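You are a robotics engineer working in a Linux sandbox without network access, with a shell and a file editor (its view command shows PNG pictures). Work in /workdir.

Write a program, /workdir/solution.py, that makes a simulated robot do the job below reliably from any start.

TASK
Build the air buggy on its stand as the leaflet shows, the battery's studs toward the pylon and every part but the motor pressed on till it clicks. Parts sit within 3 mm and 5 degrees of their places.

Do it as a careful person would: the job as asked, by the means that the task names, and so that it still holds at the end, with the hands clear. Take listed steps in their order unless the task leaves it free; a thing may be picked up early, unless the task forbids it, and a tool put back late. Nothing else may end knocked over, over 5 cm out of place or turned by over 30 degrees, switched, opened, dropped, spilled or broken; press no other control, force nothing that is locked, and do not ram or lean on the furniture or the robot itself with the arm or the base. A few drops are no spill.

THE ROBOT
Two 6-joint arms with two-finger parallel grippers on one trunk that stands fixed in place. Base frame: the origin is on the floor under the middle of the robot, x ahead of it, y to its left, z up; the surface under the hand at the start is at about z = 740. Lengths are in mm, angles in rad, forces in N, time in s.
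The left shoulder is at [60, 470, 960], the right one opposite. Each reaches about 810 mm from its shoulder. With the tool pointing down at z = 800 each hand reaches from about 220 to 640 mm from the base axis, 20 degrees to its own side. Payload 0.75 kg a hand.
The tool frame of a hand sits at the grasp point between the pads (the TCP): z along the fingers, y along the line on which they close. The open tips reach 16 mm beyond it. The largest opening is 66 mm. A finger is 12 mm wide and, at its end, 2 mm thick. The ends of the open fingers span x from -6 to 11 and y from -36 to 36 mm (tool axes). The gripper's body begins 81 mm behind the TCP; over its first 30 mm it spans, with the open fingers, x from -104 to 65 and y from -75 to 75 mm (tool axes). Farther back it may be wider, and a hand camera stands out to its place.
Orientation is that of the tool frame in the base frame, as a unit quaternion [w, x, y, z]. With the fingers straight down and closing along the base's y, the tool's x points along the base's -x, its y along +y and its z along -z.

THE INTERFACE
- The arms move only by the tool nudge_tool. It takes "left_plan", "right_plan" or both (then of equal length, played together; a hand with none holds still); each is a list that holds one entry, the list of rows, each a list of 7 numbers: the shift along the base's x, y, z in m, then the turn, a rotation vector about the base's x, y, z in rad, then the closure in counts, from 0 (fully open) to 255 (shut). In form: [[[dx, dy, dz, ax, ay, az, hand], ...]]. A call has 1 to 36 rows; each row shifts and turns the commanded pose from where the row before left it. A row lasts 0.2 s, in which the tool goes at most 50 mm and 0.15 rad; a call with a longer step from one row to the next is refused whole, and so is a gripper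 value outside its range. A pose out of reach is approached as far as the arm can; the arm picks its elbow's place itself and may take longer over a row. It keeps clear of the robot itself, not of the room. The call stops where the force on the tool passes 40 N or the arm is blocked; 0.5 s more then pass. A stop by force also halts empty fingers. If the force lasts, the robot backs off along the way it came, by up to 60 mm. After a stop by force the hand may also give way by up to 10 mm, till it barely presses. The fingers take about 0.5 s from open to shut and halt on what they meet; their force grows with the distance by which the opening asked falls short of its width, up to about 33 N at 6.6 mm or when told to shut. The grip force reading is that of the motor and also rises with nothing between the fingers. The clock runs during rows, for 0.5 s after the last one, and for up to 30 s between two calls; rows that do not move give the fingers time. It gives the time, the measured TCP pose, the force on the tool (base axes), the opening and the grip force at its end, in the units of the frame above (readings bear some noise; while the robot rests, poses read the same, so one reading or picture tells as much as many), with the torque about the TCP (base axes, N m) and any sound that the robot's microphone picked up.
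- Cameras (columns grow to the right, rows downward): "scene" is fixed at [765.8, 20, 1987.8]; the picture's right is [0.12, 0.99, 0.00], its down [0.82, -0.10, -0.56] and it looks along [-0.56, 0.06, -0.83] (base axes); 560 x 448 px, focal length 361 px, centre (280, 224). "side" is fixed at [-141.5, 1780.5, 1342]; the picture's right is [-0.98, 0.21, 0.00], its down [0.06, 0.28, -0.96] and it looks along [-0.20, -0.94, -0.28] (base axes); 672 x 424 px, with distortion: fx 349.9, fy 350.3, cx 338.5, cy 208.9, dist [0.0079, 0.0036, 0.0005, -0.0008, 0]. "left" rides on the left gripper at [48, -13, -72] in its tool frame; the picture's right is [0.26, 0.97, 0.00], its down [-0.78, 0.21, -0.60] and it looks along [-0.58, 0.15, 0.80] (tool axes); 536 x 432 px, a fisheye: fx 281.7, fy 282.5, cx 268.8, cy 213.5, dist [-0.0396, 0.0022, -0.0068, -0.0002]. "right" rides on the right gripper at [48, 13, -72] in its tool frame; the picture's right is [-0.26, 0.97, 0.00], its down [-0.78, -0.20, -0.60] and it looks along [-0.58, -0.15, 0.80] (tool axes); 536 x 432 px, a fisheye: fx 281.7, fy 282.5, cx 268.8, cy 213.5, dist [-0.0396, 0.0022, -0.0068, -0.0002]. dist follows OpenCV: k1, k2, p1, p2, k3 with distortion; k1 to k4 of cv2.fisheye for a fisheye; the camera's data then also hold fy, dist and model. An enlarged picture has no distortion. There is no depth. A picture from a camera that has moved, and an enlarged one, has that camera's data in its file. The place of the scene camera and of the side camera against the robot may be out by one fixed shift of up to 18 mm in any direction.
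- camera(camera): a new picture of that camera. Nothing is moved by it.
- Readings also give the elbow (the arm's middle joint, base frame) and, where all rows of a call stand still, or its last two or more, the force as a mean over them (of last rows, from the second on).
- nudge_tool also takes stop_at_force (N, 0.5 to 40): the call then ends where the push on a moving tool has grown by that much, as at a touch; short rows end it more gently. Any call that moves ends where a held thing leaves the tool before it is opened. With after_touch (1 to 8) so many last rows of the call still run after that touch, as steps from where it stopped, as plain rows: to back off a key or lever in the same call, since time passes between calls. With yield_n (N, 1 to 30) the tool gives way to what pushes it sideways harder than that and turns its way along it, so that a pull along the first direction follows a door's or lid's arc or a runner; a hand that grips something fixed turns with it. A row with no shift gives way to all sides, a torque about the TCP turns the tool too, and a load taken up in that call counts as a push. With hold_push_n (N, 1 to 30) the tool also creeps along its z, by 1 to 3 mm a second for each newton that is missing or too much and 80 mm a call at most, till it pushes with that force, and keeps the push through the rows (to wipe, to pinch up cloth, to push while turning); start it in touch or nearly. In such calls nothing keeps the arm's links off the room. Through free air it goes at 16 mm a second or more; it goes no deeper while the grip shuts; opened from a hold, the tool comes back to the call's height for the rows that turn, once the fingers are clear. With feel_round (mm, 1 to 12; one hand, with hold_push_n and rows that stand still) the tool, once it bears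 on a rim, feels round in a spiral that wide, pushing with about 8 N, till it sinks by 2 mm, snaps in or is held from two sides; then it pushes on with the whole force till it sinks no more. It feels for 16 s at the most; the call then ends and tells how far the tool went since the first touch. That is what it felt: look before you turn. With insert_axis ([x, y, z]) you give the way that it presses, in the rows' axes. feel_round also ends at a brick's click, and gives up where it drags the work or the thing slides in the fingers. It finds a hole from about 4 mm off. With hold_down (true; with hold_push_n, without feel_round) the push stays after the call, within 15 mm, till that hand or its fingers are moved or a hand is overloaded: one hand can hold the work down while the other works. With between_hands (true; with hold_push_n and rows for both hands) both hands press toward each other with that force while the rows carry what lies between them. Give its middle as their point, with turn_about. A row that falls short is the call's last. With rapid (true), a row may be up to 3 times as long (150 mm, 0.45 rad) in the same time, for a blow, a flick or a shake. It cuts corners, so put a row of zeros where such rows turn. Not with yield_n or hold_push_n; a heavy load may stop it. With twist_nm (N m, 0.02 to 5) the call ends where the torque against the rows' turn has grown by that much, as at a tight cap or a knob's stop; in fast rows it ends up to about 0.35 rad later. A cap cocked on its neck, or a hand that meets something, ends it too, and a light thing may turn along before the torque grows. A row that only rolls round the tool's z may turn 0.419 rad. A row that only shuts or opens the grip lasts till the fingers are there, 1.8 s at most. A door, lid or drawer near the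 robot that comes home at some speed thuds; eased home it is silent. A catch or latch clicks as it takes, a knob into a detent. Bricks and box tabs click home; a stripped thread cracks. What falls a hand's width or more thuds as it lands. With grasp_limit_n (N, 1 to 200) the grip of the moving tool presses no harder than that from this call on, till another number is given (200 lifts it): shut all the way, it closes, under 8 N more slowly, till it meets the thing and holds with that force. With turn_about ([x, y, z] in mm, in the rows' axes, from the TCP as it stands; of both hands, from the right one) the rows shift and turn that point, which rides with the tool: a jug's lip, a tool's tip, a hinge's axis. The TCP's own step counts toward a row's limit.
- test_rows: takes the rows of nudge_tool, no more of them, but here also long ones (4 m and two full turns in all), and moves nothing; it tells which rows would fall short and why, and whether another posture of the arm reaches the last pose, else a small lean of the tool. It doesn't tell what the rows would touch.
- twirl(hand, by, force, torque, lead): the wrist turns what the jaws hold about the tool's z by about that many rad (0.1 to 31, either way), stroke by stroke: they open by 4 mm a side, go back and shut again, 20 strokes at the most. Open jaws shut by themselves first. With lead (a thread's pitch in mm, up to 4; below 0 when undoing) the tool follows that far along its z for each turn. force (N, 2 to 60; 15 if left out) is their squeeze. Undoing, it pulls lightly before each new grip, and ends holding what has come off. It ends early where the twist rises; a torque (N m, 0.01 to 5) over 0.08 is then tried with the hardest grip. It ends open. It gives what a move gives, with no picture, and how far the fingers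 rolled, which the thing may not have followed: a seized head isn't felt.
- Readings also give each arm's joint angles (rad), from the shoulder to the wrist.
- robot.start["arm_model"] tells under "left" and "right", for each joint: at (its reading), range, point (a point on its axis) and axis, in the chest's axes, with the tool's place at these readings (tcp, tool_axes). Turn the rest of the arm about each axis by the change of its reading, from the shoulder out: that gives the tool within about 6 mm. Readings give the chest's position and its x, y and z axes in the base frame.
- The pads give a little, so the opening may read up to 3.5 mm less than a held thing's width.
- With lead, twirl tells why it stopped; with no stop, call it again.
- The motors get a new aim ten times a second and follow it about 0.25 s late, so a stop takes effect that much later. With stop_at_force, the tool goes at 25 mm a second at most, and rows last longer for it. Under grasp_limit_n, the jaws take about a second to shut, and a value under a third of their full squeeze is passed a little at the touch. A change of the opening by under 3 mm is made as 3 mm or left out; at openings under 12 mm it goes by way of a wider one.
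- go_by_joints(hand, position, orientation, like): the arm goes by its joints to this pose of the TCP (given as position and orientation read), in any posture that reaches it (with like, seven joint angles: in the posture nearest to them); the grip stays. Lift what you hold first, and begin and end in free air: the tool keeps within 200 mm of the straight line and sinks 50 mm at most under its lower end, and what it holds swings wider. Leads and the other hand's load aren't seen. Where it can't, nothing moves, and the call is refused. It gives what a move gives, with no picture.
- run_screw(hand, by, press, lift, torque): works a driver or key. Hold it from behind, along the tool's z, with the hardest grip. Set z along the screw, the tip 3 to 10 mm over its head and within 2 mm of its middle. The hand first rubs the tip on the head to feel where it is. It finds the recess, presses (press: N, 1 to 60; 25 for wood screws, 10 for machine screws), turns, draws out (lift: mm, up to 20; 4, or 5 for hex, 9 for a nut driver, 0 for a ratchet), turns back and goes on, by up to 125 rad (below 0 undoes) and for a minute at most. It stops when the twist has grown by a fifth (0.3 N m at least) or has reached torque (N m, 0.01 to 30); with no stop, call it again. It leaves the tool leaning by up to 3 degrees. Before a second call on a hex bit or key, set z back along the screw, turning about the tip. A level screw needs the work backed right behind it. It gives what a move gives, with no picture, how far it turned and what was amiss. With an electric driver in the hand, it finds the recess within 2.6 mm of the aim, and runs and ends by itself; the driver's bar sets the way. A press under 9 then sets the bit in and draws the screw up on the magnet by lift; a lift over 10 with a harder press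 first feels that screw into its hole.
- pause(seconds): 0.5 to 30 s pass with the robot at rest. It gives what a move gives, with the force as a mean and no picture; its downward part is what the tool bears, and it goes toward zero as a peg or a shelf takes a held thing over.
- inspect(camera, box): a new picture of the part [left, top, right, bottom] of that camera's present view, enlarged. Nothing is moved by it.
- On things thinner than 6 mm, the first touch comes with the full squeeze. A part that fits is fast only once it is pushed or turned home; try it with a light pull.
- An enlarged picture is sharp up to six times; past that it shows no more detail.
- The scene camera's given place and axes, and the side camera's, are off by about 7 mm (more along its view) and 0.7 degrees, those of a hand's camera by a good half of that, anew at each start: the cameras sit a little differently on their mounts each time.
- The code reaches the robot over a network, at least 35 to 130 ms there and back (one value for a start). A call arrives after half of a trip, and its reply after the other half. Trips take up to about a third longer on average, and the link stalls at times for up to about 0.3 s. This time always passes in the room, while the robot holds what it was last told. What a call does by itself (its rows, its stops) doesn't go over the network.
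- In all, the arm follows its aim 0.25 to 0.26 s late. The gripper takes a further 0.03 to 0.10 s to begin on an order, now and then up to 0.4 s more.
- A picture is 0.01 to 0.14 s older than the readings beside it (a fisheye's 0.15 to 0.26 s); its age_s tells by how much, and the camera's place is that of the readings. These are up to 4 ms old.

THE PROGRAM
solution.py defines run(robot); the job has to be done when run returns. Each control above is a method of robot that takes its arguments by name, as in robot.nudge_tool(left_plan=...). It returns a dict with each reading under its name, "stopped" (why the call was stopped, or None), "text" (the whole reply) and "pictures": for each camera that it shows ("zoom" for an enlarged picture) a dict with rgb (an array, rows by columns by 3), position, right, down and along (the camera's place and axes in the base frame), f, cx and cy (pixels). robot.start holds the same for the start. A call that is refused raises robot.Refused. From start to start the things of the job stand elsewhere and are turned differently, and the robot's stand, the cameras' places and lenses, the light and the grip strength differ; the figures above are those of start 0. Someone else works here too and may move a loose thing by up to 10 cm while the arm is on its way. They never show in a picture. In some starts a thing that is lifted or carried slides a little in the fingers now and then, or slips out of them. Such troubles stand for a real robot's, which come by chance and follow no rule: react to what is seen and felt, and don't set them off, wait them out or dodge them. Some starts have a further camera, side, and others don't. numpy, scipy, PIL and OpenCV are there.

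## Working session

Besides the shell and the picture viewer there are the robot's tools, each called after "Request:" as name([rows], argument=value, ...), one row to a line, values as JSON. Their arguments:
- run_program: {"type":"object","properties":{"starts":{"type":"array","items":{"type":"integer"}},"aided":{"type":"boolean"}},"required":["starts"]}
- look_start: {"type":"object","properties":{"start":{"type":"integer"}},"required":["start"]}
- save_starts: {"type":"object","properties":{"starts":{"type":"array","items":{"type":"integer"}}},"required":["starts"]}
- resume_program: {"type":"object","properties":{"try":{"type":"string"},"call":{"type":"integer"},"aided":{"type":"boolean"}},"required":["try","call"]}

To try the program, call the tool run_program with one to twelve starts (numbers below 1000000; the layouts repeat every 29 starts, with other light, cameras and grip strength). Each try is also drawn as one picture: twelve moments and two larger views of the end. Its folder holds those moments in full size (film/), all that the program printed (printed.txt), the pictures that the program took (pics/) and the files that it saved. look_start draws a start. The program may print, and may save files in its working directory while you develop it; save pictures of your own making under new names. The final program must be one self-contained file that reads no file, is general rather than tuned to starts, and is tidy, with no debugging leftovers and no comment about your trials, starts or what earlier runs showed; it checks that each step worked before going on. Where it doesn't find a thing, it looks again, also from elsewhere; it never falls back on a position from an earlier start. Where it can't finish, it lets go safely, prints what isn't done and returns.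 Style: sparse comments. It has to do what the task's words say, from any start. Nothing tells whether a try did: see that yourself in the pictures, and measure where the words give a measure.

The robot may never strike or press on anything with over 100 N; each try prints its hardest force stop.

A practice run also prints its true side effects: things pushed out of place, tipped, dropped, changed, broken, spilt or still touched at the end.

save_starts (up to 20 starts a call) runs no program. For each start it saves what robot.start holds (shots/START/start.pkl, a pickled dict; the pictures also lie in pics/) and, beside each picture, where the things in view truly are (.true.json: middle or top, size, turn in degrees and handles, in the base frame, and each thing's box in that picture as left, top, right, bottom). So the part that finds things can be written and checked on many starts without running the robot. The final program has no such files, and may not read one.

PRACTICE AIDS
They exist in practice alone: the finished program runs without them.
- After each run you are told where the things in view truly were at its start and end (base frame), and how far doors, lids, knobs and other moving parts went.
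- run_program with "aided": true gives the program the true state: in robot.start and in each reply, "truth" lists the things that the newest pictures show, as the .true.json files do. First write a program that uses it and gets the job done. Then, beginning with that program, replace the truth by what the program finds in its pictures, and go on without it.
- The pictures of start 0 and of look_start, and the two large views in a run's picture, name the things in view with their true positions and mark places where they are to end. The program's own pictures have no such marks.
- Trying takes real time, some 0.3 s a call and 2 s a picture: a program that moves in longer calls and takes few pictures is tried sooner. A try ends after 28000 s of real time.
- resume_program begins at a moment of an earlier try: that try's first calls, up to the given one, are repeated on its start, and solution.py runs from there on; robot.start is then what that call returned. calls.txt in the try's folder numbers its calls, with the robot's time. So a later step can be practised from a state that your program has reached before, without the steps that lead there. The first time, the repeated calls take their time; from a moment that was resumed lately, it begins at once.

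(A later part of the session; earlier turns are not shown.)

```bash
cd /workdir/dev; cat a_geom.py b_vision.py
```

```text
"""Builds the air buggy with two soft arms, guided by edge models fitted to the hand cameras' pictures.

Lengths are in mm, angles in rad, forces in N. Poses are 4x4 matrices. Every part is modelled as it
sits on the finished buggy: x across it, y toward the pylon, z up.
"""
import functools
import itertools

import cv2
import numpy as np
from scipy.spatial import ConvexHull
from scipy.spatial.transform import Rotation

X, Y, Z = np.eye(3)
DEG = np.pi / 180


class Trouble(Exception):
    pass


# ---------------------------------------------------------------- poses

def turn(vector):
    return cv2.Rodrigues(np.asarray(vector, float))[0]


def turn_of(matrix):
    return Rotation.from_matrix(matrix).as_rotvec()


def pose(place=(0, 0, 0), rotation=np.eye(3)):
    out = np.eye(4)
    out[:3, :3], out[:3, 3] = rotation, place
    return out


def spin(vector):
    return pose(rotation=turn(vector))


def inverse(a):
    return pose(-a[:3, :3].T @ a[:3, 3], a[:3, :3].T)


def carry(a, points):
    return np.asarray(points, float) @ a[:3, :3].T + a[:3, 3]


def shifted(a, step):
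    """The pose moved by step[:3] and turned about its own origin by step[3:], in the outer axes."""
    return pose(a[:3, 3] + step[:3], turn(step[3:]) @ a[:3, :3] if len(step) > 3 else a[:3, :3])


def gap(a, b):
    """The step that takes pose a to pose b."""
    return np.r_[b[:3, 3] - a[:3, 3], turn_of(b[:3, :3] @ a[:3, :3].T)]


def size(v):
    return np.linalg.norm(v, axis=-1)


def unit(v):
    return v / (size(v)[..., None] + 1e-12)


def skew(v):
    return np.cross(np.eye(3), v)


def lever(frame, point):
    """What a step of the frame, in its own axes, does to a pose that rides on it at the point."""
    axes = frame[:3, :3]
    return np.block([[axes, skew(frame[:3, 3] - point) @ axes], [0 * axes, axes]])


def spread(shift, tilt, axes=np.eye(3)):
    """Covariance of a step, from its deviations (mm, degrees) along the given axes."""
    both = np.kron(np.eye(2), axes)
    return both @ np.diag(np.r_[np.ones(3) * shift, np.ones(3) * tilt * DEG] ** 2) @ both.T


# ---------------------------------------------------------------- shapes

class Solid:
    """A convex piece of a shape. A plain one only hides or blocks; its edges aren't looked for."""

    def __init__(self, points, plain=False):
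        hull = ConvexHull(np.asarray(points, float))
        self.points, self.plain = hull.points[hull.vertices], plain
        self.planes = np.unique(hull.equations.round(5), axis=0)
        self.low, self.high, self.volume = self.points.min(0), self.points.max(0), hull.volume
        self.middle = (self.low + self.high) / 2
        self.radius = size(self.points - self.middle).max()
        normals = hull.equations[:, :3]
        self.edges = [(*hull.points[np.delete(hull.simplices[i], k)], normals[i], normals[j])
                      for i, near in enumerate(hull.neighbors) for k, j in enumerate(near)
                      if i < j and normals[i] @ normals[j] < 0.9999]

    def distance(self, points):
        return (points @ self.planes[:, :3].T + self.planes[:, 3]).max(1)

    def blocks(self, points, eye):
        """Which of the sight lines from the points to the eye pass through the piece."""
        rays, out = eye - points, np.zeros(len(points), bool)
        along = np.clip(((self.middle - points) * rays).sum(1) / (rays * rays).sum(1), 0, 1)
        near = size(points + along[:, None] * rays - self.middle) < self.radius
        if near.any():
            slope = rays[near] @ self.planes[:, :3].T + 1e-9
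            cut = -(points[near] @ self.planes[:, :3].T + self.planes[:, 3] + 0.04) / slope
            out[near] = np.where(slope < 0, cut, 0).max(1).clip(0) < np.where(slope > 0, cut, 1).min(1).clip(None, 1)
        return out


def corners(xs, ys, zs):
    return list(itertools.product(*[(-v, v) if np.isscalar(v) else v for v in (xs, ys, zs)]))


def block(xs, ys, zs, plain=False):
    return Solid(corners(xs, ys, zs), plain)


def bevelled(x, y, low, high, bevel):
    return Solid(corners(x, y, (low, high - bevel)) + corners(x - bevel, y - bevel, [high]))


def ring(radius, height, at=(0, 0), axis=2, sides=32):
    angle = np.arange(sides) * 2 * np.pi / sides
    points = np.c_[at[0] + radius * np.cos(angle), at[1] + radius * np.sin(angle)]
    return np.insert(points, axis, height, axis=1)


def lathe(profile, at=(0, 0), axis=2, sides=32, plain=False):
    return Solid(np.vstack([ring(r, h, at, axis, sides) for r, h in profile]), plain)


def walls(axis, outer, thick, half, low, high, chamfer, middle=0):
    """Two facing walls across the x or y axis, with their inner top edges chamfered."""
    inner = outer - thick
    section = [(outer, low), (outer, high), (inner + chamfer, high), (inner, high - chamfer), (inner, low)]
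    return [Solid(np.array([(s * a, b, z) if axis == 0 else (b, s * a, z) for a, z in section for b in (-half, half)]) + middle * Y)
            for s in (-1, 1)]


def frame(x, y, thick, *heights):
    return walls(0, x, thick, y, *heights) + walls(1, y, thick, x, *heights)


class Shape:
    """Convex solids and closed outlines drawn on them, with points sampled along all their edges."""

    def __init__(self, solids, outlines=(), pitch=0.8):
        self.solids, self.outlines = solids, outlines
        self.points = np.vstack([s.points for s in solids])
        self.low, self.high = self.points.min(0), self.points.max(0)
        self.middle, self.radius = (self.low + self.high) / 2, size(self.high - self.low) / 2
        edges = [e for s in solids if not s.plain for e in s.edges]
        count = len(edges)
        for line, normal in outlines:
            line = np.asarray(line, float)
            edges += [(a, b, normal, normal) for a, b in zip(line, np.roll(line, -1, 0))]
        rows = []
        for k, (a, b, n1, n2) in enumerate(edges):
            n = max(1, round(size(b - a) / pitch))
            rows += [np.r_[a + (b - a) * (i + 0.5) / n, (b - a) / n, n1, n2, k >= count] for i in range(n)]
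        rows = np.reshape(rows, (-1, 13))
        rows = rows[(rows[:, 12] > 0) | ~self.seam(rows)]
        self.at, self.run, self.left, self.right = (rows[:, i:i + 3] for i in (0, 3, 6, 9))
        self.crease = ((self.left * self.right).sum(1) < 0.88) | (rows[:, 12] > 0)
        skin = np.vstack([np.linspace(a, b, int(size(b - a) / max(2, size(b - a) / 12)) + 2) for s in solids for a, b, *_ in s.edges])
        self.skin = skin[np.unique((skin / 1.5).round(), axis=0, return_index=True)[1]]

    def distance(self, points):
        return np.min([s.distance(points) for s in self.solids], axis=0)

    def nearest(self, points, limit):
        """The least distance of the points from the shape, or the limit."""
        points = points[((points > self.low - limit) & (points < self.high + limit)).all(1)]
        for solid in self.solids if len(points) else ():
            near = points[((points > solid.low - limit) & (points < solid.high + limit)).all(1)]
            limit = min(limit, solid.distance(near).min()) if len(near) else limit
        return limit

    def seam(self, rows):
        """Edge samples that are buried, or where the face goes on in a neighbouring solid."""
        at, run = rows[:, :3], unit(rows[:, 3:6])
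        out = self.distance(at) < -0.02
        for mine, other in ((rows[:, 6:9], rows[:, 9:12]), (rows[:, 9:12], rows[:, 6:9])):
            onward = np.cross(run, mine)
            beyond = at + 0.1 * onward * np.sign((onward * other).sum(1))[:, None]
            out |= ((self.distance(beyond - 0.01 * mine) < 0) & (self.distance(beyond + 0.01 * mine) > 0)
                    & (self.distance(at + 0.03 * unit(mine + other)) > 0))
        return out

    def hides(self, points, eye):
        out = np.zeros(len(points), bool)
        for solid in self.solids:
            out[~out] = solid.blocks(points[~out], eye)
        return out

    def seen(self, eye):
        """The edge samples that show from the eye, as creases or as the outline."""
        a, b = ((eye - self.at) * self.left).sum(1) > 0, ((eye - self.at) * self.right).sum(1) > 0
        index = np.flatnonzero(np.where(self.crease, a | b, a != b))
        return index[~self.hides(self.at[index], eye)]


def clearance(first, second, limit):
    """The least distance between two lists of (shape, pose), or the limit."""
    for (a, at), (b, bt) in itertools.product(first, second):
        if size(carry(at, a.middle) - carry(bt, b.middle)) < a.radius + b.radius + limit:
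            between = inverse(at) @ bt
            limit = min(a.nearest(carry(between, b.skin), limit), b.nearest(carry(inverse(between), a.skin), limit))
        if limit <= 0:
            break
    return limit


def joined(bodies):
    return Shape([Solid(carry(at, s.points), s.plain) for shape, at in bodies for s in shape.solids],
                 [(carry(at, line), at[:3, :3] @ normal) for shape, at in bodies for line, normal in shape.outlines])


# ---------------------------------------------------------------- pictures

class Picture:
    """An enlarged, undistorted picture with its edge strength by direction."""

    def __init__(self, data, camera=np.eye(4)):
        self.camera = camera
        self.rgb, self.f, self.centre = data['rgb'], data['f'], np.array([data['cx'], data['cy']]) - 0.5
        self.limit = np.array(self.rgb.shape[1::-1])
        self.smooth = cv2.GaussianBlur(self.rgb.astype(np.float32), (0, 0), 0.9)
        gx, gy = (cv2.Sobel(self.smooth, -1, *order, scale=1 / 8) for order in ((1, 0), (0, 1)))
        self.tensor = np.dstack([(gx * gx).sum(2), (gx * gy).sum(2), (gy * gy).sum(2)])
        light = cv2.GaussianBlur(self.smooth.mean(2), (0, 0), 3)
        self.floor = 0.9 + 0.016 * light + 0.8 * np.sqrt(np.median(self.tensor[..., 0] + self.tensor[..., 2]))
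        self.maps = {}

    def project(self, points):
        return self.f * points[:, :2] / np.maximum(points[:, 2:], 1) + self.centre

    def ray(self, pixel):
        return unit(np.r_[(pixel - self.centre) / self.f, 1])

    def inside(self, pixels, border=4):
        return ((pixels > border) & (pixels < self.limit - 1 - border)).all(-1)

    @staticmethod
    def strength(tensor, nx, ny, floor):
        across = tensor[..., 0] * nx * nx + 2 * tensor[..., 1] * nx * ny + tensor[..., 2] * ny * ny
        along = tensor[..., 0] + tensor[..., 2] - across
        clean = np.maximum(np.sqrt(np.abs(across)) - 1.5 * np.sqrt(np.abs(along)), 0) / floor
        return np.sqrt(np.abs(across)), clean ** 2 / (1 + clean ** 2)

    def edges_near(self, pixels, normals, reach):
        """For each pixel the offset along its normal to the likeliest edge, and how sure that edge is."""
        steps = np.arange(-np.ceil(reach) - 1, np.ceil(reach) + 1.1, 0.5)
        grid = (pixels[:, None] + steps[:, None] * normals[:, None]).astype(np.float32)
        tensor, floor = (cv2.remap(m, grid, None, cv2.INTER_LINEAR, borderMode=cv2.BORDER_REPLICATE)
                         for m in (self.tensor, self.floor))
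        raw, sure = self.strength(tensor, normals[:, :1], normals[:, 1:], floor)
        before, here, after = raw[:, :-4], raw[:, 2:-2], raw[:, 4:]
        peak = (here >= raw[:, 1:-3]) & (here > raw[:, 3:-1]) & (here > before) & (here > after)
        best = (peak * sure[:, 2:-2] * np.exp(-(steps[2:-2] / reach) ** 2 * 1.5)).argmax(1)
        pick = np.arange(len(pixels)), best
        fine = 0.5 * (after[pick] - before[pick]) / np.maximum(2 * here[pick] - before[pick] - after[pick], 1e-6)
        return steps[2:-2][best] + np.clip(fine, -0.6, 0.6), (peak * sure[:, 2:-2])[pick]

    def votes(self, pixels, normals, weights, reach, cell):
        """Mean edge support of the pixels for each shift by whole cells within the reach."""
        if cell not in self.maps:
            angles = np.arange(12) * np.pi / 12
            maps = [self.strength(self.tensor, np.float32(np.cos(a)), np.float32(np.sin(a)), self.floor)[1] for a in angles]
            self.maps[cell] = np.stack([cv2.GaussianBlur(cv2.dilate(m, np.ones((cell | 1, cell | 1))), (0, 0), 0.5 * cell)
                                        [::cell, ::cell] for m in maps])
        n = int(np.ceil(reach / cell))
        windows = np.lib.stride_tricks.sliding_window_view(
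            np.pad(self.maps[cell], ((0, 0), (n, n + 1), (n, n + 1))), (2 * n + 1, 2 * n + 1), axis=(1, 2))
        way = np.round(np.arctan2(normals[:, 1], normals[:, 0]) * 12 / np.pi).astype(int) % 12
        u, v = np.round(pixels / cell).astype(int).T
        return np.tensordot(weights / weights.sum(), windows[way, v, u], 1), np.arange(-n, n + 1) * cell


class Fit:
    """Fits a shape's pose to a picture. Inside, poses are in the camera's frame.

    screens are (shape, pose) pairs that may hide it; riders are shapes that hide it and move with it.
    """

    def __init__(self, picture, shape, screens=(), riders=()):
        self.picture, self.shape, self.riders = picture, shape, riders
        self.screens = [(s, inverse(at) @ picture.camera) for s, at in screens]

    def samples(self, at):
        eye = inverse(at)[:3, 3]
        index = self.shape.seen(eye)
        for shape in self.riders:
            index = index[~shape.hides(self.shape.at[index], eye)]
        for shape, back in self.screens:
            index = index[~shape.hides(carry(back @ at, self.shape.at[index]), back[:3, 3])]
        return index

    def trace(self, at, index):
        points = carry(at, self.shape.at[index])
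        pixels = self.picture.project(points)
        run = self.picture.project(points + self.shape.run[index] @ at[:3, :3].T) - pixels
        keep = self.picture.inside(pixels) & (points[:, 2] > 15)
        return points[keep], pixels[keep], unit(run[keep, ::-1] * [1, -1]), size(run[keep])

    def slide(self, at, index, reach):
        """The edge support after the best of the sideways shifts up to the reach (mm), and that pose."""
        points, pixels, normals, length = self.trace(at, index)
        if len(points) < 12:
            return 0, at
        scale = self.picture.f / np.median(points[:, 2])
        reach = max(reach * scale, 4)
        thin = slice(None, None, len(points) // 300 + 1)
        votes, shifts = self.picture.votes(pixels[thin], normals[thin], length[thin], reach, 2 if reach < 25 else 4 if reach < 60 else 6)
        votes = votes * (1 - 0.1 * (shifts[:, None] ** 2 + shifts ** 2) / reach ** 2)
        v, u = np.unravel_index(votes.argmax(), votes.shape)
        return votes.max(), shifted(at, np.array([shifts[u], shifts[v], 0]) / scale)

    def equations(self, at, index, reach):
        points, pixels, normals, length = self.trace(at, index)
        if not len(points):
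            return np.zeros((0, 6)), length, length, length
        offset, sure = self.picture.edges_near(pixels, normals, reach)
        slope = np.c_[normals, -(normals * points[:, :2]).sum(1) / points[:, 2]] * (self.picture.f / points[:, 2:])
        return np.c_[slope, np.cross(points - at[:3, 3], slope)], offset, sure, length

    def refine(self, at, prior, doubt, reaches=(9, 7, 5, 4, 3, 2.5, 2, 2)):
        """Returns the share of the edges that the picture bears out, the pose and its covariance."""
        belief = np.linalg.inv(doubt)
        for k, reach in enumerate(reaches):
            if k % 4 == 0:
                index = self.samples(at)
            slope, offset, sure, length = self.equations(at, index, reach)
            step, pull = np.zeros(6), gap(at, prior)
            for _ in range(3):
                weight = sure * length / 25 / (1 + ((offset - slope @ step) / (0.3 * reach)) ** 2) ** 2
                firm = belief + slope.T @ (slope * weight[:, None])
                step = np.linalg.solve(firm, belief @ pull + slope.T @ (weight * offset))
            at = shifted(at, step)
        support = (length * np.minimum(2 * sure, 1) * np.exp(-((offset - slope @ step) / 1.4) ** 2)).sum()
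        return support / (length.sum() + 60), at, np.linalg.inv(firm)

    def best(self, guesses, doubt, tries=8, keep=4):
        """The best fit near any of the guessed poses. Takes and gives poses and covariances in the base frame."""
        camera = self.picture.camera
        axes = np.kron(np.eye(2), camera[:3, :3])
        doubt = axes.T @ doubt @ axes
        reach = 2.5 * np.sqrt(np.diag(doubt)[:2].max())
        draws = np.random.default_rng(0).normal(size=(tries, 6)) @ np.linalg.cholesky(doubt).T
        draws[0], starts = 0, []
        for prior in inverse(camera) @ np.reshape(guesses, (-1, 4, 4)):
            index, ray = self.samples(prior), unit(prior[:3, 3])
            starts += [(*self.slide(shifted(prior, np.r_[ray * (ray @ d[:3]), d[3:]]), index, reach), prior) for d in draws]
        fits = []
        for _, at, prior in sorted(starts, key=lambda s: -s[0])[:keep]:
            score, at, covariance = self.refine(at, prior, doubt)
            fits.append((score - 0.002 * gap(prior, at) @ np.linalg.solve(doubt, gap(prior, at)), at, prior))
        _, at, prior = max(fits, key=lambda f: f[0])
        score, at, covariance = self.refine(at, prior, doubt, (5, 3, 2, 2))
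        shown(self, at, score)  #dev
        return score, camera @ at, axes @ covariance @ axes.T
```

```bash
cd /workdir/dev; cat c_models.py d_kin.py
```

```text
# ---------------------------------------------------------------- the kit

MAT = -32


def chassis():
    solids = [block(28, (-98, 85), (-4.6, 0)), *frame(16, 26.8, 2.5, 0, 8, 1.2), *frame(13.2, 10.2, 2.8, 0, 12, 1.2, 62),
              block(37.5, 31, (MAT, -4.6), True), block(23, 50, (MAT, -4.6), True)]
    for s in (-1, 1):
        solids += [lathe([(2.5, 0), (2.5, 9.2), (1.7, 10)], (s * 16, -89)), lathe([(6.8, 0), (6.8, 11)], (s * 7, -54)),
                   block((s * 29, s * 37), 25, (-4.6, 1), True)]
        for y in (-58, 58):
            solids += [lathe([(2, s * 30), (2, s * 39.4), (1.4, s * 40)], (y, -10), 0, 16),
                       lathe([(4, s * 28), (4, s * 30)], (y, -10), 0, 16),
                       block((s * 24, s * 28), (y - 7, y + 7), (-15, -4.6), True)]
    return Shape(solids, [(ring(3.37, 11, (s * 7, -54)), Z) for s in (-1, 1)])


def wheel():
    tyre = lathe([(19.2, -6.5), (21, -5), (21, 5), (19.2, 6.5)], axis=0, sides=48)
    rings = ((15, -1), (15, 1), (5, -1), (3.3, -1), (4.5, 1))
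    return Shape([tyre], [(ring(r, s * 6.5, axis=0), s * X) for r, s in rings])


def battery():
    body = Solid(corners(13.25, (-24, 21), (0, 16)) + corners(12.05, (-22.8, 19.8), [17.2]))
    return Shape([body] + [lathe([(3.2, 21), (3.2, 24)], (x, 8.2), 1) for x in (-6.3, 6.3)])


def cab():
    roof = Solid(corners(17, (-16, 27), [21]) + corners(15, (-4, 25), [36]))
    lines = [(ring(4.2, 47, (0, 11)), Z),
             ([(-14, -14.7, 22.9), (14, -14.7, 22.9), (13, -5.9, 33.9), (-13, -5.9, 33.9)], unit(np.array([0, -5, 4])))]
    lines += [([(s * 16.75, -9, 24), (s * 16.75, 21, 24), (s * 15.45, 20, 34), (s * 15.45, -2, 34)], s * X) for s in (-1, 1)]
    return Shape([block(18.65, 29.5, (0, 21)), roof, lathe([(7, 36), (7, 47)], (0, 11))], lines)


def switch():
    return Shape([bevelled(13, 8, 0, 12.7, 1), lathe([(5, 12.7), (5, 15.7), (4, 16.7)])]
                 + [lathe([(1.4, -10), (2, -9.4), (2, 0)], (x, 0), sides=16) for x in (-7, 7)])


def bumper():
    return Shape([block(30, 7, (0, 13.5))], [(ring(2.85, 13.5, (x, 0)), Z) for x in (-16, 16)])


def pylon():
    head = Solid(corners(10, 7, [40]) + corners(12.9, 15.5, (44, 47)))
    return Shape([block(10, 7, (0, 40)), head, *walls(0, 12.9, 2.6, 12.9, 47, 53, 1.2), *walls(1, 15.5, 2.6, 12.9, 47, 51, 1)])


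def motor():
    section = np.array([(i * x, 0, k * z) for x, z in ((5.8, 7.5), (8.3, 5.4), (9.7, 2.5), (10, 0)) for i in (-1, 1) for k in (-1, 1)])
    can = Solid(np.vstack([section * [1 - b / 10, 0, 1 - b / 7.5] + y * Y for y, b in ((-12.5, .9), (-11.6, 0), (11.6, 0), (12.5, .9))]))
    return Shape([can, lathe([(3, 12.5), (3, 14)], axis=1, sides=16), lathe([(1, 14), (1, 22)], axis=1, sides=12)],
                 [([(-5, -7.5, s * 7.5), (5, -7.5, s * 7.5)], s * Z) for s in (-1, 1)])


def clamp():
    return Shape([bevelled(15.5, 8, 13.2, 17.2, 1.2)] + [block((s * 15.5, s * 13), 8, (0, 13.2)) for s in (-1, 1)])


def beacon():
    return Shape([lathe([(7, 0), (7, 10.7)]), lathe([(6, 10.7), (6, 16), (5.5, 20.2), (2.5, 23)]),
                  lathe([(1.4, -10), (2, -9.4), (2, 0)], sides=16)])


def propeller():
    stations = np.array([(6, 3.1, 1.5), (9, 5.1, 2.6), (13, 7.5, 3.1), (17, 9.3, 3), (21, 9.8, 3), (24.5, 8.7, 3), (27.3, 6.6, 3), (29.5, 3.7, 1.8)])
    solids, lines = [lathe([(6.2, 2), (6.2, 15), (5.2, 16)], axis=1)], []
    for k in range(3):
        lead, trail = (carry(spin(Y * k * 120 * DEG), stations[:, [1, 2, 0]] * [s, s, 1] + 7.15 * Y) for s in (1, -1))
        lines.append((np.vstack([lead, trail[::-1]]), Y))
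        inner = [0.9 * a + 0.1 * b for a, b in ((lead, trail), (trail, lead))]
        solids += [Solid([edge[j] - t * Y for edge in inner for j in (i, i + 1) for t in (0.3, 1)], True) for i in range(len(lead) - 1)]
    return Shape(solids, lines)


def turns(axis, count):
    return np.array([spin(axis * 2 * np.pi * k / count) for k in range(count)])


class Kind:
    """A kind of part.

    It goes on along `way` and is guided over the last `travel` mm, while the other hand bears down on the work
    with the force `steady`. `twins` are the turns that leave it looking the same. `sites` are the (middle, axis,
    width, cost) of its grips. It is laid out in the pose `stored` above the mat, maybe in a holder.
    """

    def __init__(self, name, shape, colour, seats, travel, sites, way=-Z, twins=turns(Z, 1), stored=pose(), holder=None, steady=0):
        self.name, self.shape, self.colour, self.seats, self.travel, self.sites = name, shape, colour, seats, travel, sites
        self.way, self.twins, self.stored, self.holder, self.steady = way, twins, stored, holder and Shape(holder), steady


def tube(radius, height, x=0):
    return lathe([(radius, -height), (radius, -0.2)], (x, 0), sides=16, plain=True)


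CHASSIS = Kind('chassis', chassis(), 'wood', [], 0, [], stored=pose(-MAT * Z))
WHEEL = Kind('wheel', wheel(), 'black', [pose((s * 36.7, y, -10), turn(Z * np.pi * (s < 0))) for s in (1, -1) for y in (-58, 58)], 10,
             [((x, 0, z), Y, 42, c) for x, z, c in ((0, 1, 0), (2, 1, .2), (2, 3, .4), (3.5, 3, .9), (2, 6, 1.5), (4, 6, 2.5), (6, 2, 2.5), (6, 6, 4))], way=-X, twins=turns(X, 24),
             stored=pose(21 * Z), holder=[block(10, 12, (-21, -13), True), block(7, 17, (-21, -17.5), True)], steady=20)
BATTERY = Kind('battery', battery(), 'purple', [pose()], 8,
               [((0, -1.5, z), X, 26.5, c) for z, c in ((8.6, 0), (13, .2), (15, .6), (16.5, 1.5))]
               + [((0, -1.5, 8.6), Z, 17.2, 1)])
CAB = Kind('cab', cab(), 'teal', [pose()], 8,
           [((0, y, z), X, 37.3, c) for y, z, c in ((0, 12, 0), (0, 16, .3), (-12, 14, 1), (12, 14, 1))]
           + [((0, 0, 14), Y, 59, 3)])
SWITCH = Kind('switch', switch(), 'red', [pose((0, -54, 11))], 10,
              [((0, 0, z), axis, w, c) for axis, w in ((X, 26), (Y, 16)) for z, c in ((6, 0), (8.5, .3), (10.5, 1))],
              twins=turns(Z, 2), stored=pose(11.3 * Z), holder=[tube(7, 11.3, x) for x in (-7, 7)])
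BUMPER = Kind('bumper', bumper(), 'white', [pose((0, -89, 0))], 10,
              [((0, 0, z), Y, 14, c) for z, c in ((6.75, 0), (9, .3), (11, 1))] + [((0, 0, 6.75), Z, 13.5, 1), ((0, 0, 8), X, 60, 4)],
              twins=turns(Z, 2), steady=22)
PYLON = Kind('pylon', pylon(), 'blue', [pose((0, 62, 0))], 12,
             [((0, 0, 47), X, 25.8, 0), ((0, 0, 46.5), Y, 31, 0), ((0, 0, 28), X, 20, 0), ((0, 0, 24), Y, 14, 0)],
             twins=turns(Z, 2), holder=[block(15.7, 12.7, (0, 12), True)])
MOTOR = Kind('motor', motor(), 'red', [pose((0, 62, 54.5))], 6,
             [((0, 0, z), X, 20, c) for z, c in ((0, 0), (2.5, .2), (4, .6), (5.5, 2))] + [((0, 0, 0), Z, 15, 2)],
             twins=turns(Y, 2), stored=pose(15.3 * Z), holder=[block(10, 12, (-15.3, -7.6), True)])
CLAMP = Kind('clamp', clamp(), 'yellow', [pose((0, 62, 48.8))], 4.2,
             [((0, 0, z), X, 31, c) for z, c in ((12, 0), (8.6, .5))] + [((x, 0, 11), Y, 16, 3) for x in (-11, 11)],
             twins=turns(Z, 2))
BEACON = Kind('beacon', beacon(), 'red', [pose((0, 11, 47))], 10,
              [((0, 0, z), X, 14, c) for z, c in ((6, 0), (8, .3), (10, 1))],
              twins=turns(Z, 24), stored=pose(11.3 * Z), holder=[tube(8.3, 11.3)])
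PROPELLER = Kind('propeller', propeller(), 'orange', list(pose((0, 76.3, 54.5)) @ turns(Y, 24)[:8]), 8,
                 [((0, y, 0), turn(Y * a * DEG) @ X, 12.4, c) for a in range(0, 60, 15) for y, c in ((12, 0), (13.5, .4), (15, 1), (16, 2))],
                 way=-Y, twins=turns(Y, 3), stored=pose(10 * Z, turn(X * 90 * DEG)),
                 holder=[lathe([(4, -10), (4, 1.8)], axis=1, sides=16, plain=True)], steady=22)
LEAFLET = [WHEEL] * 4 + [BATTERY, CAB, SWITCH, BUMPER, PYLON, MOTOR, CLAMP, PROPELLER, BEACON]
BACKDROP = Shape([Solid(corners((170, 400), 250, [MAT]) + corners((280, 400), 250, [190]), True)])

PAD = 13


@functools.cache
def hand(opening, body=True):
    """The gripper in its tool frame, with a margin round its body; only the fingers' ends have edges to look for."""
    solids = [block(35, 82, (-130, -74), True), block((-111, 72), 35, (-145, -74), True),
              block((30, 76), 38, (-110, -68), True), block(40, 55, (-230, -125), True)] if body else []
    for s in (-1, 1):
        tip, knee, root = (np.array(corners(xs, (s * (opening / 2 + a), s * (opening / 2 + b)), [z])) for xs, a, b, z in
                           ((4.9, -0.15, 2, 16), ((-17.4, 12.3), 3.4, 17.8, -20), ((-33, 25), 8, 31, -70)))
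        solids += [Solid(np.vstack([tip, knee])), Solid(np.vstack([knee, root]), True)]
    return Shape(solids)


# ---------------------------------------------------------------- the arms' geometry

SIDE = {'left': -1, 'right': 1}
UPPER, FORE, HAND = np.array([60., 0, 300]), 300., 199.7
LOWEST = np.array([-3.05, -1.81, 0.30, -3.05, -1.83, -3.05])
HIGHEST = np.array([3.05, 1.22, 3.10, 3.05, 2.19, 3.05])


def chain(shoulder, q):
    """The tool's pose, and a point on and the direction of each joint's axis."""
    waist = turn(Z * q[0])
    upper = waist @ turn(Y * q[1])
    fore = upper @ turn(Y * q[2])
    rolled = fore @ turn(Z * q[3])
    tool = rolled @ turn(Y * q[4]) @ turn(Z * q[5])
    elbow = shoulder + upper @ UPPER
    wrist = elbow + FORE * fore[:, 2]
    return (pose(wrist + HAND * tool[:, 2], tool), np.array([shoulder, shoulder, elbow, wrist, wrist, wrist]),
            np.array([Z, waist[:, 1], waist[:, 1], fore[:, 2], rolled[:, 1], tool[:, 2]]))


def jacobian(shoulder, q, point=(0, 0, 0)):
    tool, points, axes = chain(shoulder, q)
    return np.vstack([np.cross(axes, carry(tool, point) - points).T, axes.T])


def joints_for(shoulder, tools):
    """Joint angles (elbow up, wrist bent down) for one or many tool poses; NaN where they are out of reach."""
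    tools = np.asarray(tools)
    x, y, z = np.moveaxis(tools[..., :3, 3] - HAND * tools[..., :3, 2] - shoulder, -1, 0)
    out, length, upper = np.hypot(x, y), np.sqrt(x * x + y * y + z * z), size(UPPER)
    bend = (length ** 2 - upper ** 2 - FORE ** 2) / (2 * upper * FORE)
    bend = np.arccos(np.where(np.abs(bend) < 1, bend, np.nan))
    lift = np.arctan2(out, z) - np.arctan2(FORE * np.sin(bend), upper + FORE * np.cos(bend))
    crank, waist, slope = np.arctan2(UPPER[0], UPPER[2]), np.arctan2(y, x), lift + bend
    cw, sw, cs, ss = np.cos(waist), np.sin(waist), np.cos(slope), np.sin(slope)
    fore = np.stack([np.stack(axis, -1) for axis in ((cw * cs, sw * cs, -ss), (-sw, cw, 0 * cw), (cw * ss, sw * ss, cs))], -2)
    m = fore @ tools[..., :3, :3]
    return np.stack([waist, lift - crank, bend + crank, np.arctan2(m[..., 1, 2], m[..., 0, 2]),
                     np.arccos(np.clip(m[..., 2, 2], -1, 1)), np.arctan2(m[..., 2, 1], -m[..., 2, 0])], -1)
```

```bash
cd /workdir/dev; cat e_arm.py f_plan.py
```

```text
# ---------------------------------------------------------------- moving an arm

STIFFNESS = np.array([55, 290, 265, 150, 175, 20]) * 1000.
PLAY = np.array([2, 14, 5, 2.5, 3, 3]) / 1000
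OPEN, LEAD = 66, 66


class Stopped(Trouble):
    pass


class Arm:
    """One arm: its calibration, and moves that allow for the sag and the friction of its joints."""

    def __init__(self, robot, name):
        self.robot, self.name, self.partner, self.lost = robot, name, None, True
        self.shoulder = np.array([60, -470 * SIDE[name], 960.])
        self.flips = np.array([SIDE[name], 1, 1, SIDE[name], 1, SIDE[name]])
        self.offsets, self.base = np.zeros(6), self.shoulder.copy()
        self.sag, self.side, self.closure, self.clicks = np.array([0, -0.02, 0, 0, 0, 0]), np.zeros(6), 0, 0
        self.read(robot.start)
        self.lens = robot.start['pictures'].get(name) or robot.camera(camera=name)['pictures'][name]
        axes = Rotation.from_matrix(np.array([self.lens[k] for k in ('right', 'down', 'along')]).T).as_matrix()
        self.mount = inverse(chain(self.shoulder, self.q)[0]) @ pose(self.lens['position'], axes)
        self.home = pose([230, -400 * SIDE[name], 1010], np.diag([-1, 1, -1]))

    def read(self, reply):
        q = np.delete(reply[self.name + '_joint angles'], 2) * self.flips
        slope = jacobian(self.shoulder, q)[:3]
        miss = reply[self.name + '_position'] - chain(self.shoulder, q)[0][:3, 3]
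        self.q = q + slope.T @ np.linalg.solve(slope @ slope.T + 1e4 * np.eye(3), miss)
        self.width = reply[self.name + '_grip_width']
        self.force = np.array(reply.get(self.name + '_mean force', reply[self.name + '_force']))

    def call(self, control, **arguments):
        """Calls the robot. A stop or a row that falls short leaves it unsure where the commands stand."""
        reply = getattr(self.robot, control)(**arguments)
        for arm in (self, self.partner):
            arm.read(reply)
        self.clicks += any(word in reply['text'].partition('heard:')[2] for word in ('snap', 'click'))
        trace(self, reply)  #dev
        if reply['stopped']:
            for arm in (self, self.partner):
                arm.aim, arm.lost = arm.q, True
            raise Stopped(f'the {self.name} arm was stopped: {reply["stopped"]}')
        if 'out of reach' in reply['text']:
            self.aim, self.lost = self.q + self.sag, True
            raise Stopped(f'the {self.name} arm fell short')

    def pose_at(self, q):
        return chain(self.base, q + self.offsets)[0]

    def joints(self, tools):
        return joints_for(self.base, tools) - self.offsets

    @property
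    def tool(self):
        return self.pose_at(self.q)

    @property
    def camera(self):
        return self.tool @ self.mount

    def jump(self, tool):
        """Goes through free air to a commanded pose, which also tells where the command stands."""
        self.aim = self.joints(tool) + self.sag
        aim = chain(self.shoulder, self.aim)[0]
        self.call('go_by_joints', hand=self.name, position=aim[:3, 3].tolist(), like=np.insert(self.aim * self.flips, 2, 0).tolist(),
                  orientation=np.roll(Rotation.from_matrix(aim[:3, :3]).as_quat(), 1).tolist())
        self.side, self.lost = np.zeros(6), False

    def send(self, aims):
        rows, last = [], chain(self.shoulder, self.aim)[0]
        for aim in aims:
            step = gap(last, chain(self.shoulder, aim)[0])
            for q in np.linspace(self.aim, aim, int(max(size(step[:3]) / 40, size(step[3:]) / 0.125)) + 2)[1:]:
                tool = chain(self.shoulder, q)[0]
                rows.append([*(gap(last, tool) * [.001, .001, .001, 1, 1, 1]).round(9).tolist(), self.closure])
                last = tool
            self.aim = aim
        for k in range(0, len(rows), 36):
            self.call('nudge_tool', **{self.name + '_plan': [rows[k:k + 36]]})

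    def follow(self, path):
        aims, last = [], self.q
        for q in path:
            self.side = np.clip(self.side + (q - last) / 0.002, -1, 1)
            aims.append(q + self.sag + PLAY * self.side)
            last = q
        self.send(aims + aims[-1:])
        self.sag += 0.4 * np.clip(self.aim - self.q - self.sag - PLAY * self.side, -0.02, 0.02)

    def slide(self, goal, pace=8):
        """A straight move that slows toward its end."""
        start = self.tool
        step = gap(start, goal)
        share = np.linspace(0, 1, int(1.5 * max(size(step[:3]), 200 * size(step[3:])) / pace) + 3)[1:]
        path = self.joints([shifted(start, step * s) for s in 1 - (1 - share) ** 1.5])
        if np.isnan(path).any():
            raise Trouble(f'the {self.name} arm cannot reach that far')
        self.follow(path)

    def miss(self, goal, point):
        tool = self.tool
        return np.r_[carry(goal, point) - carry(tool, point), gap(tool, goal)[3:]]

    def correct(self, goal, point, way, slack):
        """One small step toward the goal. The point of the tool frame counts most, and less along the way."""
        weight = np.kron(np.diag([1., 20]), np.eye(3))
        weight[:3, :3] -= (1 - slack) * np.outer(way, way)
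        slope = weight @ jacobian(self.base, self.q + self.offsets, point)
        miss, lag = weight @ self.miss(goal, point), self.aim - self.q - self.sag
        effort = np.array([10., 10, 10, 5, 5, 1])
        step = np.linalg.solve(slope.T @ slope + np.diag(effort ** 2), slope.T @ miss)
        if step[1] * lag[1] < 0.3 * PLAY[1] * abs(step[1]) and abs(step[1]) < 0.004:
            effort[1] = 2000
            step = np.linalg.solve(slope.T @ slope + np.diag(effort ** 2), slope.T @ miss)
        moving, sign = np.abs(step) * size(slope.T) > 0.15, np.sign(step)
        lag = np.where(moving, sign * np.clip(sign * lag, 0.6 * PLAY, 2 * PLAY + 0.008), lag)
        self.side = np.where(moving, sign, self.side)
        self.send([self.q + 0.85 * step + self.sag + lag] * 2)

    def settle(self, goal, point=PAD * Z, way=Z, across=0.35, along=0.8, tries=10):
        for _ in range(tries + 1):
            miss = self.miss(goal, point)
            ahead = miss[:3] @ way
            if size(miss[:3] - ahead * way) < across and abs(ahead) < along and size(miss[3:]) < 1.2 * DEG:
                return True
            self.correct(goal, point, way, 1 if abs(ahead) > along else 0.3)
        return False

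    def bear(self, force, point, goal):
        """Presses with the force at the point of the tool frame, keeps the goal's attitude and gives way sideways.

        The waist is so soft that a level push takes a long lead of the command. A little force across the
        push shortens that lead, and what exceeds LEAD is given only for a moment.
        """
        slope = jacobian(self.base, self.q + self.offsets, point)
        give, across = slope[:3, 0] * size(slope[:3, 0]) / STIFFNESS[0], unit(np.cross(force, Z))
        if abs(give @ force) > LEAD:
            force = force - across * np.clip((give @ force - LEAD * np.sign(give @ force)) / (give @ across), -6.5, 6.5)
        back = np.linalg.pinv(slope, 1e-5)
        self.side = np.clip(back[:, :3] @ unit(force) / 0.001, -1, 1)
        upright = back[:, 3:] @ np.clip(gap(self.tool, goal)[3:], -DEG, DEG) * 0.7
        rest, lead = self.q + upright + self.sag + PLAY * self.side, slope[:3].T @ force / STIFFNESS
        share = next((s for s in np.arange(1, 0, -0.02) if size(gap(self.tool, self.pose_at(rest + s * lead))[:3]) < LEAD + 4), 0)
        held = rest + share * lead
        steps = int(size(slope[:3] @ (held - self.aim)) / 12) + 1
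        self.send([*np.linspace(self.aim, held, steps + 1)[1:], *[rest + lead] * (2 if share < 1 else 0), held])

    def grip(self, width):
        closure = int(np.clip(round((OPEN - width) * 255 / OPEN), 0, 255))
        if closure != self.closure:
            self.closure = closure
            self.send([self.aim] * 3)

    def fingers(self, body=True):
        return hand(round(2 * self.width) / 2, body)

    def photograph(self, points, margin):
        """An enlarged picture round the points, or None if they are out of view."""
        self.send([self.aim])
        seen = carry(inverse(self.camera), points)
        seen = seen[seen[:, 2] > 0.4 * size(seen)]
        if not len(seen):
            return None
        flat = seen[:, :2] / seen[:, 2:]
        half = max(np.ptp(flat, axis=0).max() / 2 + margin / seen[:, 2].mean(), 0.14)
        square = (flat.min(0) + flat.max(0)) / 2 + half * np.array([(-1, -1), (-1, 1), (1, -1), (1, 1)])
        lens = self.lens
        matrix = np.array([[lens['f'], 0, lens['cx']], [0, lens['fy'], lens['cy']], [0, 0, 1.]])
        u, v = np.sort(cv2.fisheye.distortPoints(square[None], matrix, np.array(lens['dist'], float))[0].T)
        left, top, right, bottom = np.clip([u[1], v[1], u[2], v[2]], 0, np.tile(lens['rgb'].shape[1::-1], 2)).round().astype(int).tolist()
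        if min(right - left, bottom - top) < 24:
            return None
        return Picture(self.robot.inspect(camera=self.name, box=[left, top, right, bottom])['pictures']['zoom'], self.camera)


# ---------------------------------------------------------------- choosing poses and ways

ATTITUDES = np.array([spin(lean * DEG * (turn(Z * way * DEG) @ X)) @ spin(Z * roll * DEG) @ spin(Y * np.pi)
                      for lean in (0, 15, 30, 40, 48, 55, 62) for way in range(0, 360, 20 if lean else 360) for roll in range(0, 360, 20)])
YAWS = turns(Z, 24)
PLATFORM = 215, 875


def raised(poses, step):
    out = np.array(poses)
    out[..., :3, 3] += step
    return out


def strain(arm, tools):
    """How awkward the tool poses are for the arm; infinite where it cannot work."""
    q = arm.joints(tools)
    cost = (((1.05 - q[..., 2]).clip(0) / 0.25) ** 2 + ((0.8 - q[..., 4]).clip(0) / 0.3) ** 2 + 0.3 * q[..., 3] ** 2
            + 0.03 * q[..., 5] ** 2 + 2 * (1 + tools[..., 2, 2]) ** 2)
    fine = ((q > LOWEST + 0.15) & (q < HIGHEST - 0.15)).all(-1) & (q[..., 4] > 0.3) & (np.abs(q[..., 3]) < 2.4)
    return np.where(fine, cost, np.inf)


def effort(arm, tools, floor):
    """The strain of working at the tool poses, with room to lift the hand, its body clear of floor and platform."""
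    body = np.vstack([s.points for s in hand(50).solids[:4]])
    cost = np.full(tools.shape[:-2], np.inf)
    down = tools[..., 2, 2] < 0.1
    cost[down] = strain(arm, tools[down])
    fine = np.isfinite(cost)
    x, z = (tools[fine][:, i, :3] @ body.T + tools[fine][:, i, 3:] for i in (0, 2))
    free = (z > np.where(x < PLATFORM[0], PLATFORM[1], floor + 5)).all(1)
    cost[fine] = np.where(free, np.maximum(cost[fine], strain(arm, raised(tools[fine], 28 * Z))), np.inf)
    return cost


@functools.cache
def grips(kind):
    """Tool poses in the part's frame that hold it, with their widths and costs."""
    found = []
    for middle, axis, width, cost in kind.sites:
        first = kind.way if abs(kind.way @ axis) < 0.5 else Y
        for angle, y in itertools.product(range(0, 360, 10), (axis, -axis)):
            z = turn(axis * angle * DEG) @ first
            grip = pose(middle - PAD * z, np.c_[np.cross(y, z), y, z])
            fingers = [(hand(min(width + extra, OPEN)), grip) for extra in (1.5, 8)]
            if min(middle[2] - kind.shape.middle[2], z[2]) < 0.3 and clearance(fingers, [(kind.shape, pose())], 1) > 0.1:
                found.append((grip, width, cost))
    return [np.array(column) for column in zip(*found)]


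@functools.cache
def rests(kind):
    """The poses above the mat in which the part can lie, most stable first, without their twins."""
    solids = kind.shape.solids
    hull = ConvexHull(kind.shape.points - np.average([s.middle for s in solids], 0, [s.volume for s in solids]))
    found = []
    for k in np.argsort(-hull.equations[:, 3]):
        down, corner = hull.equations[k, :3], hull.points[hull.simplices[k]]
        if (np.linalg.solve(corner.T, down) > -1e-3).all() and all((kind.twins[:, :3, :3] @ down @ d).max() < 0.96 for d in found):
            found.append(down)
    turned = [Rotation.align_vectors([-Z], [down])[0].as_matrix() for down in found]
    return np.array([pose(-(kind.shape.points @ r[2]).min() * Z, r) for r in turned])


def smooth(a, b, pace):
    """Joint angles from a to b, starting and ending gently."""
    length = max(size((b - a)[:3] * [550, 550, 350]) / pace, np.abs(b - a)[3:].sum() / 0.11)
    share = np.linspace(0, 1, int(1.3 * length) + 3)[1:, None]
    return a + (b - a) * (share - 0.6 * np.sin(2 * np.pi * share) / (2 * np.pi))


def balls(arm, tools, width):
    """Centres and radii of balls that cover the hand and the forearm at the tool poses."""
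    fingers = [(x, s * (width / 2 + y), z, r) for s in (-1, 1) for x, y, z, r in ((0, 3, 6, 10), (-2, 10, -17, 18), (-4, 18, -52, 31))]
    body = [(0, y, -103, 36) for y in (-52, -26, 0, 26, 52)] + [(-76, 0, -110, 42), (-42, 0, -110, 40), (46, 0, -94, 36), (0, 0, -150, 48)]
    fixed = np.array(fingers + body)
    centres = tools[..., None, :3, 3] + fixed[:, :3] @ np.swapaxes(tools[..., :3, :3], -1, -2)
    waist, lift = np.moveaxis(joints_for(arm.base, tools)[..., :2], -1, 0)
    out, up = UPPER[0] * np.cos(lift) + UPPER[2] * np.sin(lift), UPPER[2] * np.cos(lift) - UPPER[0] * np.sin(lift)
    elbow, wrist = arm.base + np.stack([out * np.cos(waist), out * np.sin(waist), up], -1), tools[..., :3, 3] - HAND * tools[..., :3, 2]
    return np.concatenate([centres, np.linspace(wrist, elbow, 6, axis=-2)], -2), np.r_[fixed[:, 3], [46] * 6]


def apart(first, second):
    return (size(first[0][..., None, :] - second[0]) - first[1][:, None] - second[1]).min((-1, -2))


def route(arm, goal, load, obstacles, other):
    """The lowest clear way through the joints to the goal. The load is a list of (shape, pose in the tool frame)."""
    def bodies(q):
        tool = arm.pose_at(q)
        return [(shape, tool @ at) for shape, at in [(arm.fingers(), pose()), *load]]

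    def room(q):
        return min(clearance(bodies(q), obstacles, 20), apart(balls(arm, arm.pose_at(q), arm.width), other))

    def lowest(q):
        return min(carry(at, shape.points)[:, 2].min() for shape, at in bodies(q))

    def lifted(q, height):
        for _ in range(3):
            q = q - np.eye(6)[1] * max(0, height - lowest(q)) / size(arm.pose_at(q)[:2, 3] - arm.base[:2])
        return q

    def clear(a, b):
        return all(room(q) >= min(14, *(m + 200 * size(q - e) for m, e in zip(margins, (start, end)))) for q in smooth(a, b, 12))

    start, end = arm.q, arm.joints(goal)
    if np.isnan(end).any():
        raise Trouble(f'the {arm.name} arm cannot reach that far')
    margins = [max(0.8 * room(q) - 1, 0.01) for q in (start, end)]
    for swing, rise in itertools.product((0, 0.12, 0.25), (0, 15, 30, 45, 60, 80, 110, 150)):
        height, aside = min(lowest(start), lowest(end)) + rise, np.eye(6)[0] * swing * -SIDE[arm.name]
        posts = [lifted(q, height) for q in (start, start + aside, end + aside, end)]
        if all(clear(a, b) for a, b in zip(posts, posts[1:]) if size(a - b) > 1e-4):
            posts = [start, *posts, end]
            return np.vstack([smooth(a, b, 30) for a, b in zip(posts, posts[1:]) if size(a - b) > 1e-4] + [[end]])
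    raise Trouble(f'the {arm.name} arm finds no free way')


def retreat(tool, way=0):
    return unit(Z - tool[:3, 2] - way)


def crowding(tool, opening, obstacles, least=0.8, way=0):
    room = min(clearance([(hand(min(opening, OPEN)), raised(tool, back * retreat(tool, way)))], obstacles, 5 + back / 5) - back / 5
               for back in (0, 12))
    return np.inf if room < least else ((5 - room) / 2.5) ** 2


class Bearing:
    """The poses in which an arm can bear down with its shut fingers on one of the spots, and their costs."""

    def __init__(self, arm, spots, costs, floor, obstacles):
        tips = np.array(corners(4.9, 2, [16])) @ np.swapaxes(ATTITUDES[:, :3, :3], 1, 2)
        reach = np.c_[tips[..., :2].mean(1), tips[..., 2].min(1)]
        tools = np.concatenate([raised(ATTITUDES, spot - reach) for spot in spots])
        cost = 0.4 * effort(arm, tools, floor) + np.repeat(costs, len(ATTITUDES))
        order = np.argsort(cost)[:np.isfinite(cost).sum()]
        self.arm, self.tools, self.cost, self.obstacles, self.extra = arm, tools[order], cost[order], obstacles, {}
        self.centres, self.radii = balls(arm, self.tools, 0)

    def crowded(self, k):
        if k not in self.extra:
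            self.extra[k] = crowding(raised(self.tools[k], 5 * Z), 0, self.obstacles, 3.6)
        return self.extra[k]

    def beside(self, other):
        """The cost and the tool pose of the best of them that keeps clear of the other arm's balls."""
        best = np.inf, None
        for first in range(0, len(self.cost), 150):
            if self.cost[first] > best[0] - 0.3:
                break
            room = apart((self.centres[first:first + 150], self.radii), other)
            cost = self.cost[first:first + 150] + np.where(room < 6, np.inf, ((36 - room).clip(0) / 16) ** 2)
            for k in np.argsort(cost):
                if cost[k] < best[0] and cost[k] + self.crowded(first + k) < best[0]:
                    best = cost[k] + self.crowded(first + k), self.tools[first + k]
        return best


def first_move(arms, kind, starts, stops, seats, floor, hindrance, held=None):
    """The cheapest chain of grips that takes a part from one of the starts, by way of stops, to one of the seats.

    hindrance(arm, tool, width, start, seat) is the cost of what lies round a hand; held is the (arm, grip, width)
    that has the part already. Returns the chain's cost and its first move: the start, the arm, the tool's pose
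    and opening there, the part's next pose, and whether that is a seat.
    """
    frames, widths, costs = grips(kind)
    if held:
        frames, widths, costs = np.r_[frames, [held[1]]], np.r_[widths, held[2]], np.r_[costs, 0]
    places = np.array([*starts, *stops, *seats])
    tools = places[:, None, None] @ (kind.twins @ frames[:, None])
    table, checked = np.array([effort(arm, tools, floor) for arm in arms]), set()
    if held:
        table[:, 0] = np.inf
        table[arms.index(held[0]), 0, -1, 0] = 0
        checked.add((arms.index(held[0]), 0, len(frames) - 1, 0))
    least = table.min(3)
    toll = np.r_[[np.inf] * len(starts), [6] * len(stops), [0] * len(seats)]
    seated = np.arange(len(places)) >= len(places) - len(seats)
    while True:
        value = np.where(seated, 0, np.inf)
        for _ in range(4 if len(stops) else 1):
            onward = least + (value + toll)[:, None]
            total = least + (costs + onward.min(1))[:, None]
            value = np.where(seated, 0, total.min((0, 2)))
        start = here = value[:len(starts)].argmin()
        if not np.isfinite(value[start]):
            return np.inf, None
        moves, known = [], len(checked)
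        while not seated[here] and len(moves) < 4:
            a, g = np.unravel_index(total[:, here].argmin(), total[:, here].shape)
            there = onward[a, :, g].argmin()
            ends = [(a, p, g, table[a, p, g].argmin()) for p in (here, there)]
            moves.append((start, arms[a], tools[ends[0][1:]], widths[g], places[there] @ kind.twins[ends[1][3]], seated[there]))
            for end in set(ends) - checked:
                p = end[1]
                checked.add(end)
                table[end] += hindrance(arms[a], tools[end[1:]], widths[g], p if p < len(starts) else start, places[p] if seated[p] else None)
                least[a, p, g] = table[a, p, g].min()
            here = there
        if len(checked) == known:
            note('chain', [(m[1].name, np.round(np.arccos(-m[2][2, 2]) / DEG), m[3], m[4][:3, 3].round()) for m in moves], known)  #dev
            return value[start], moves[0]
```

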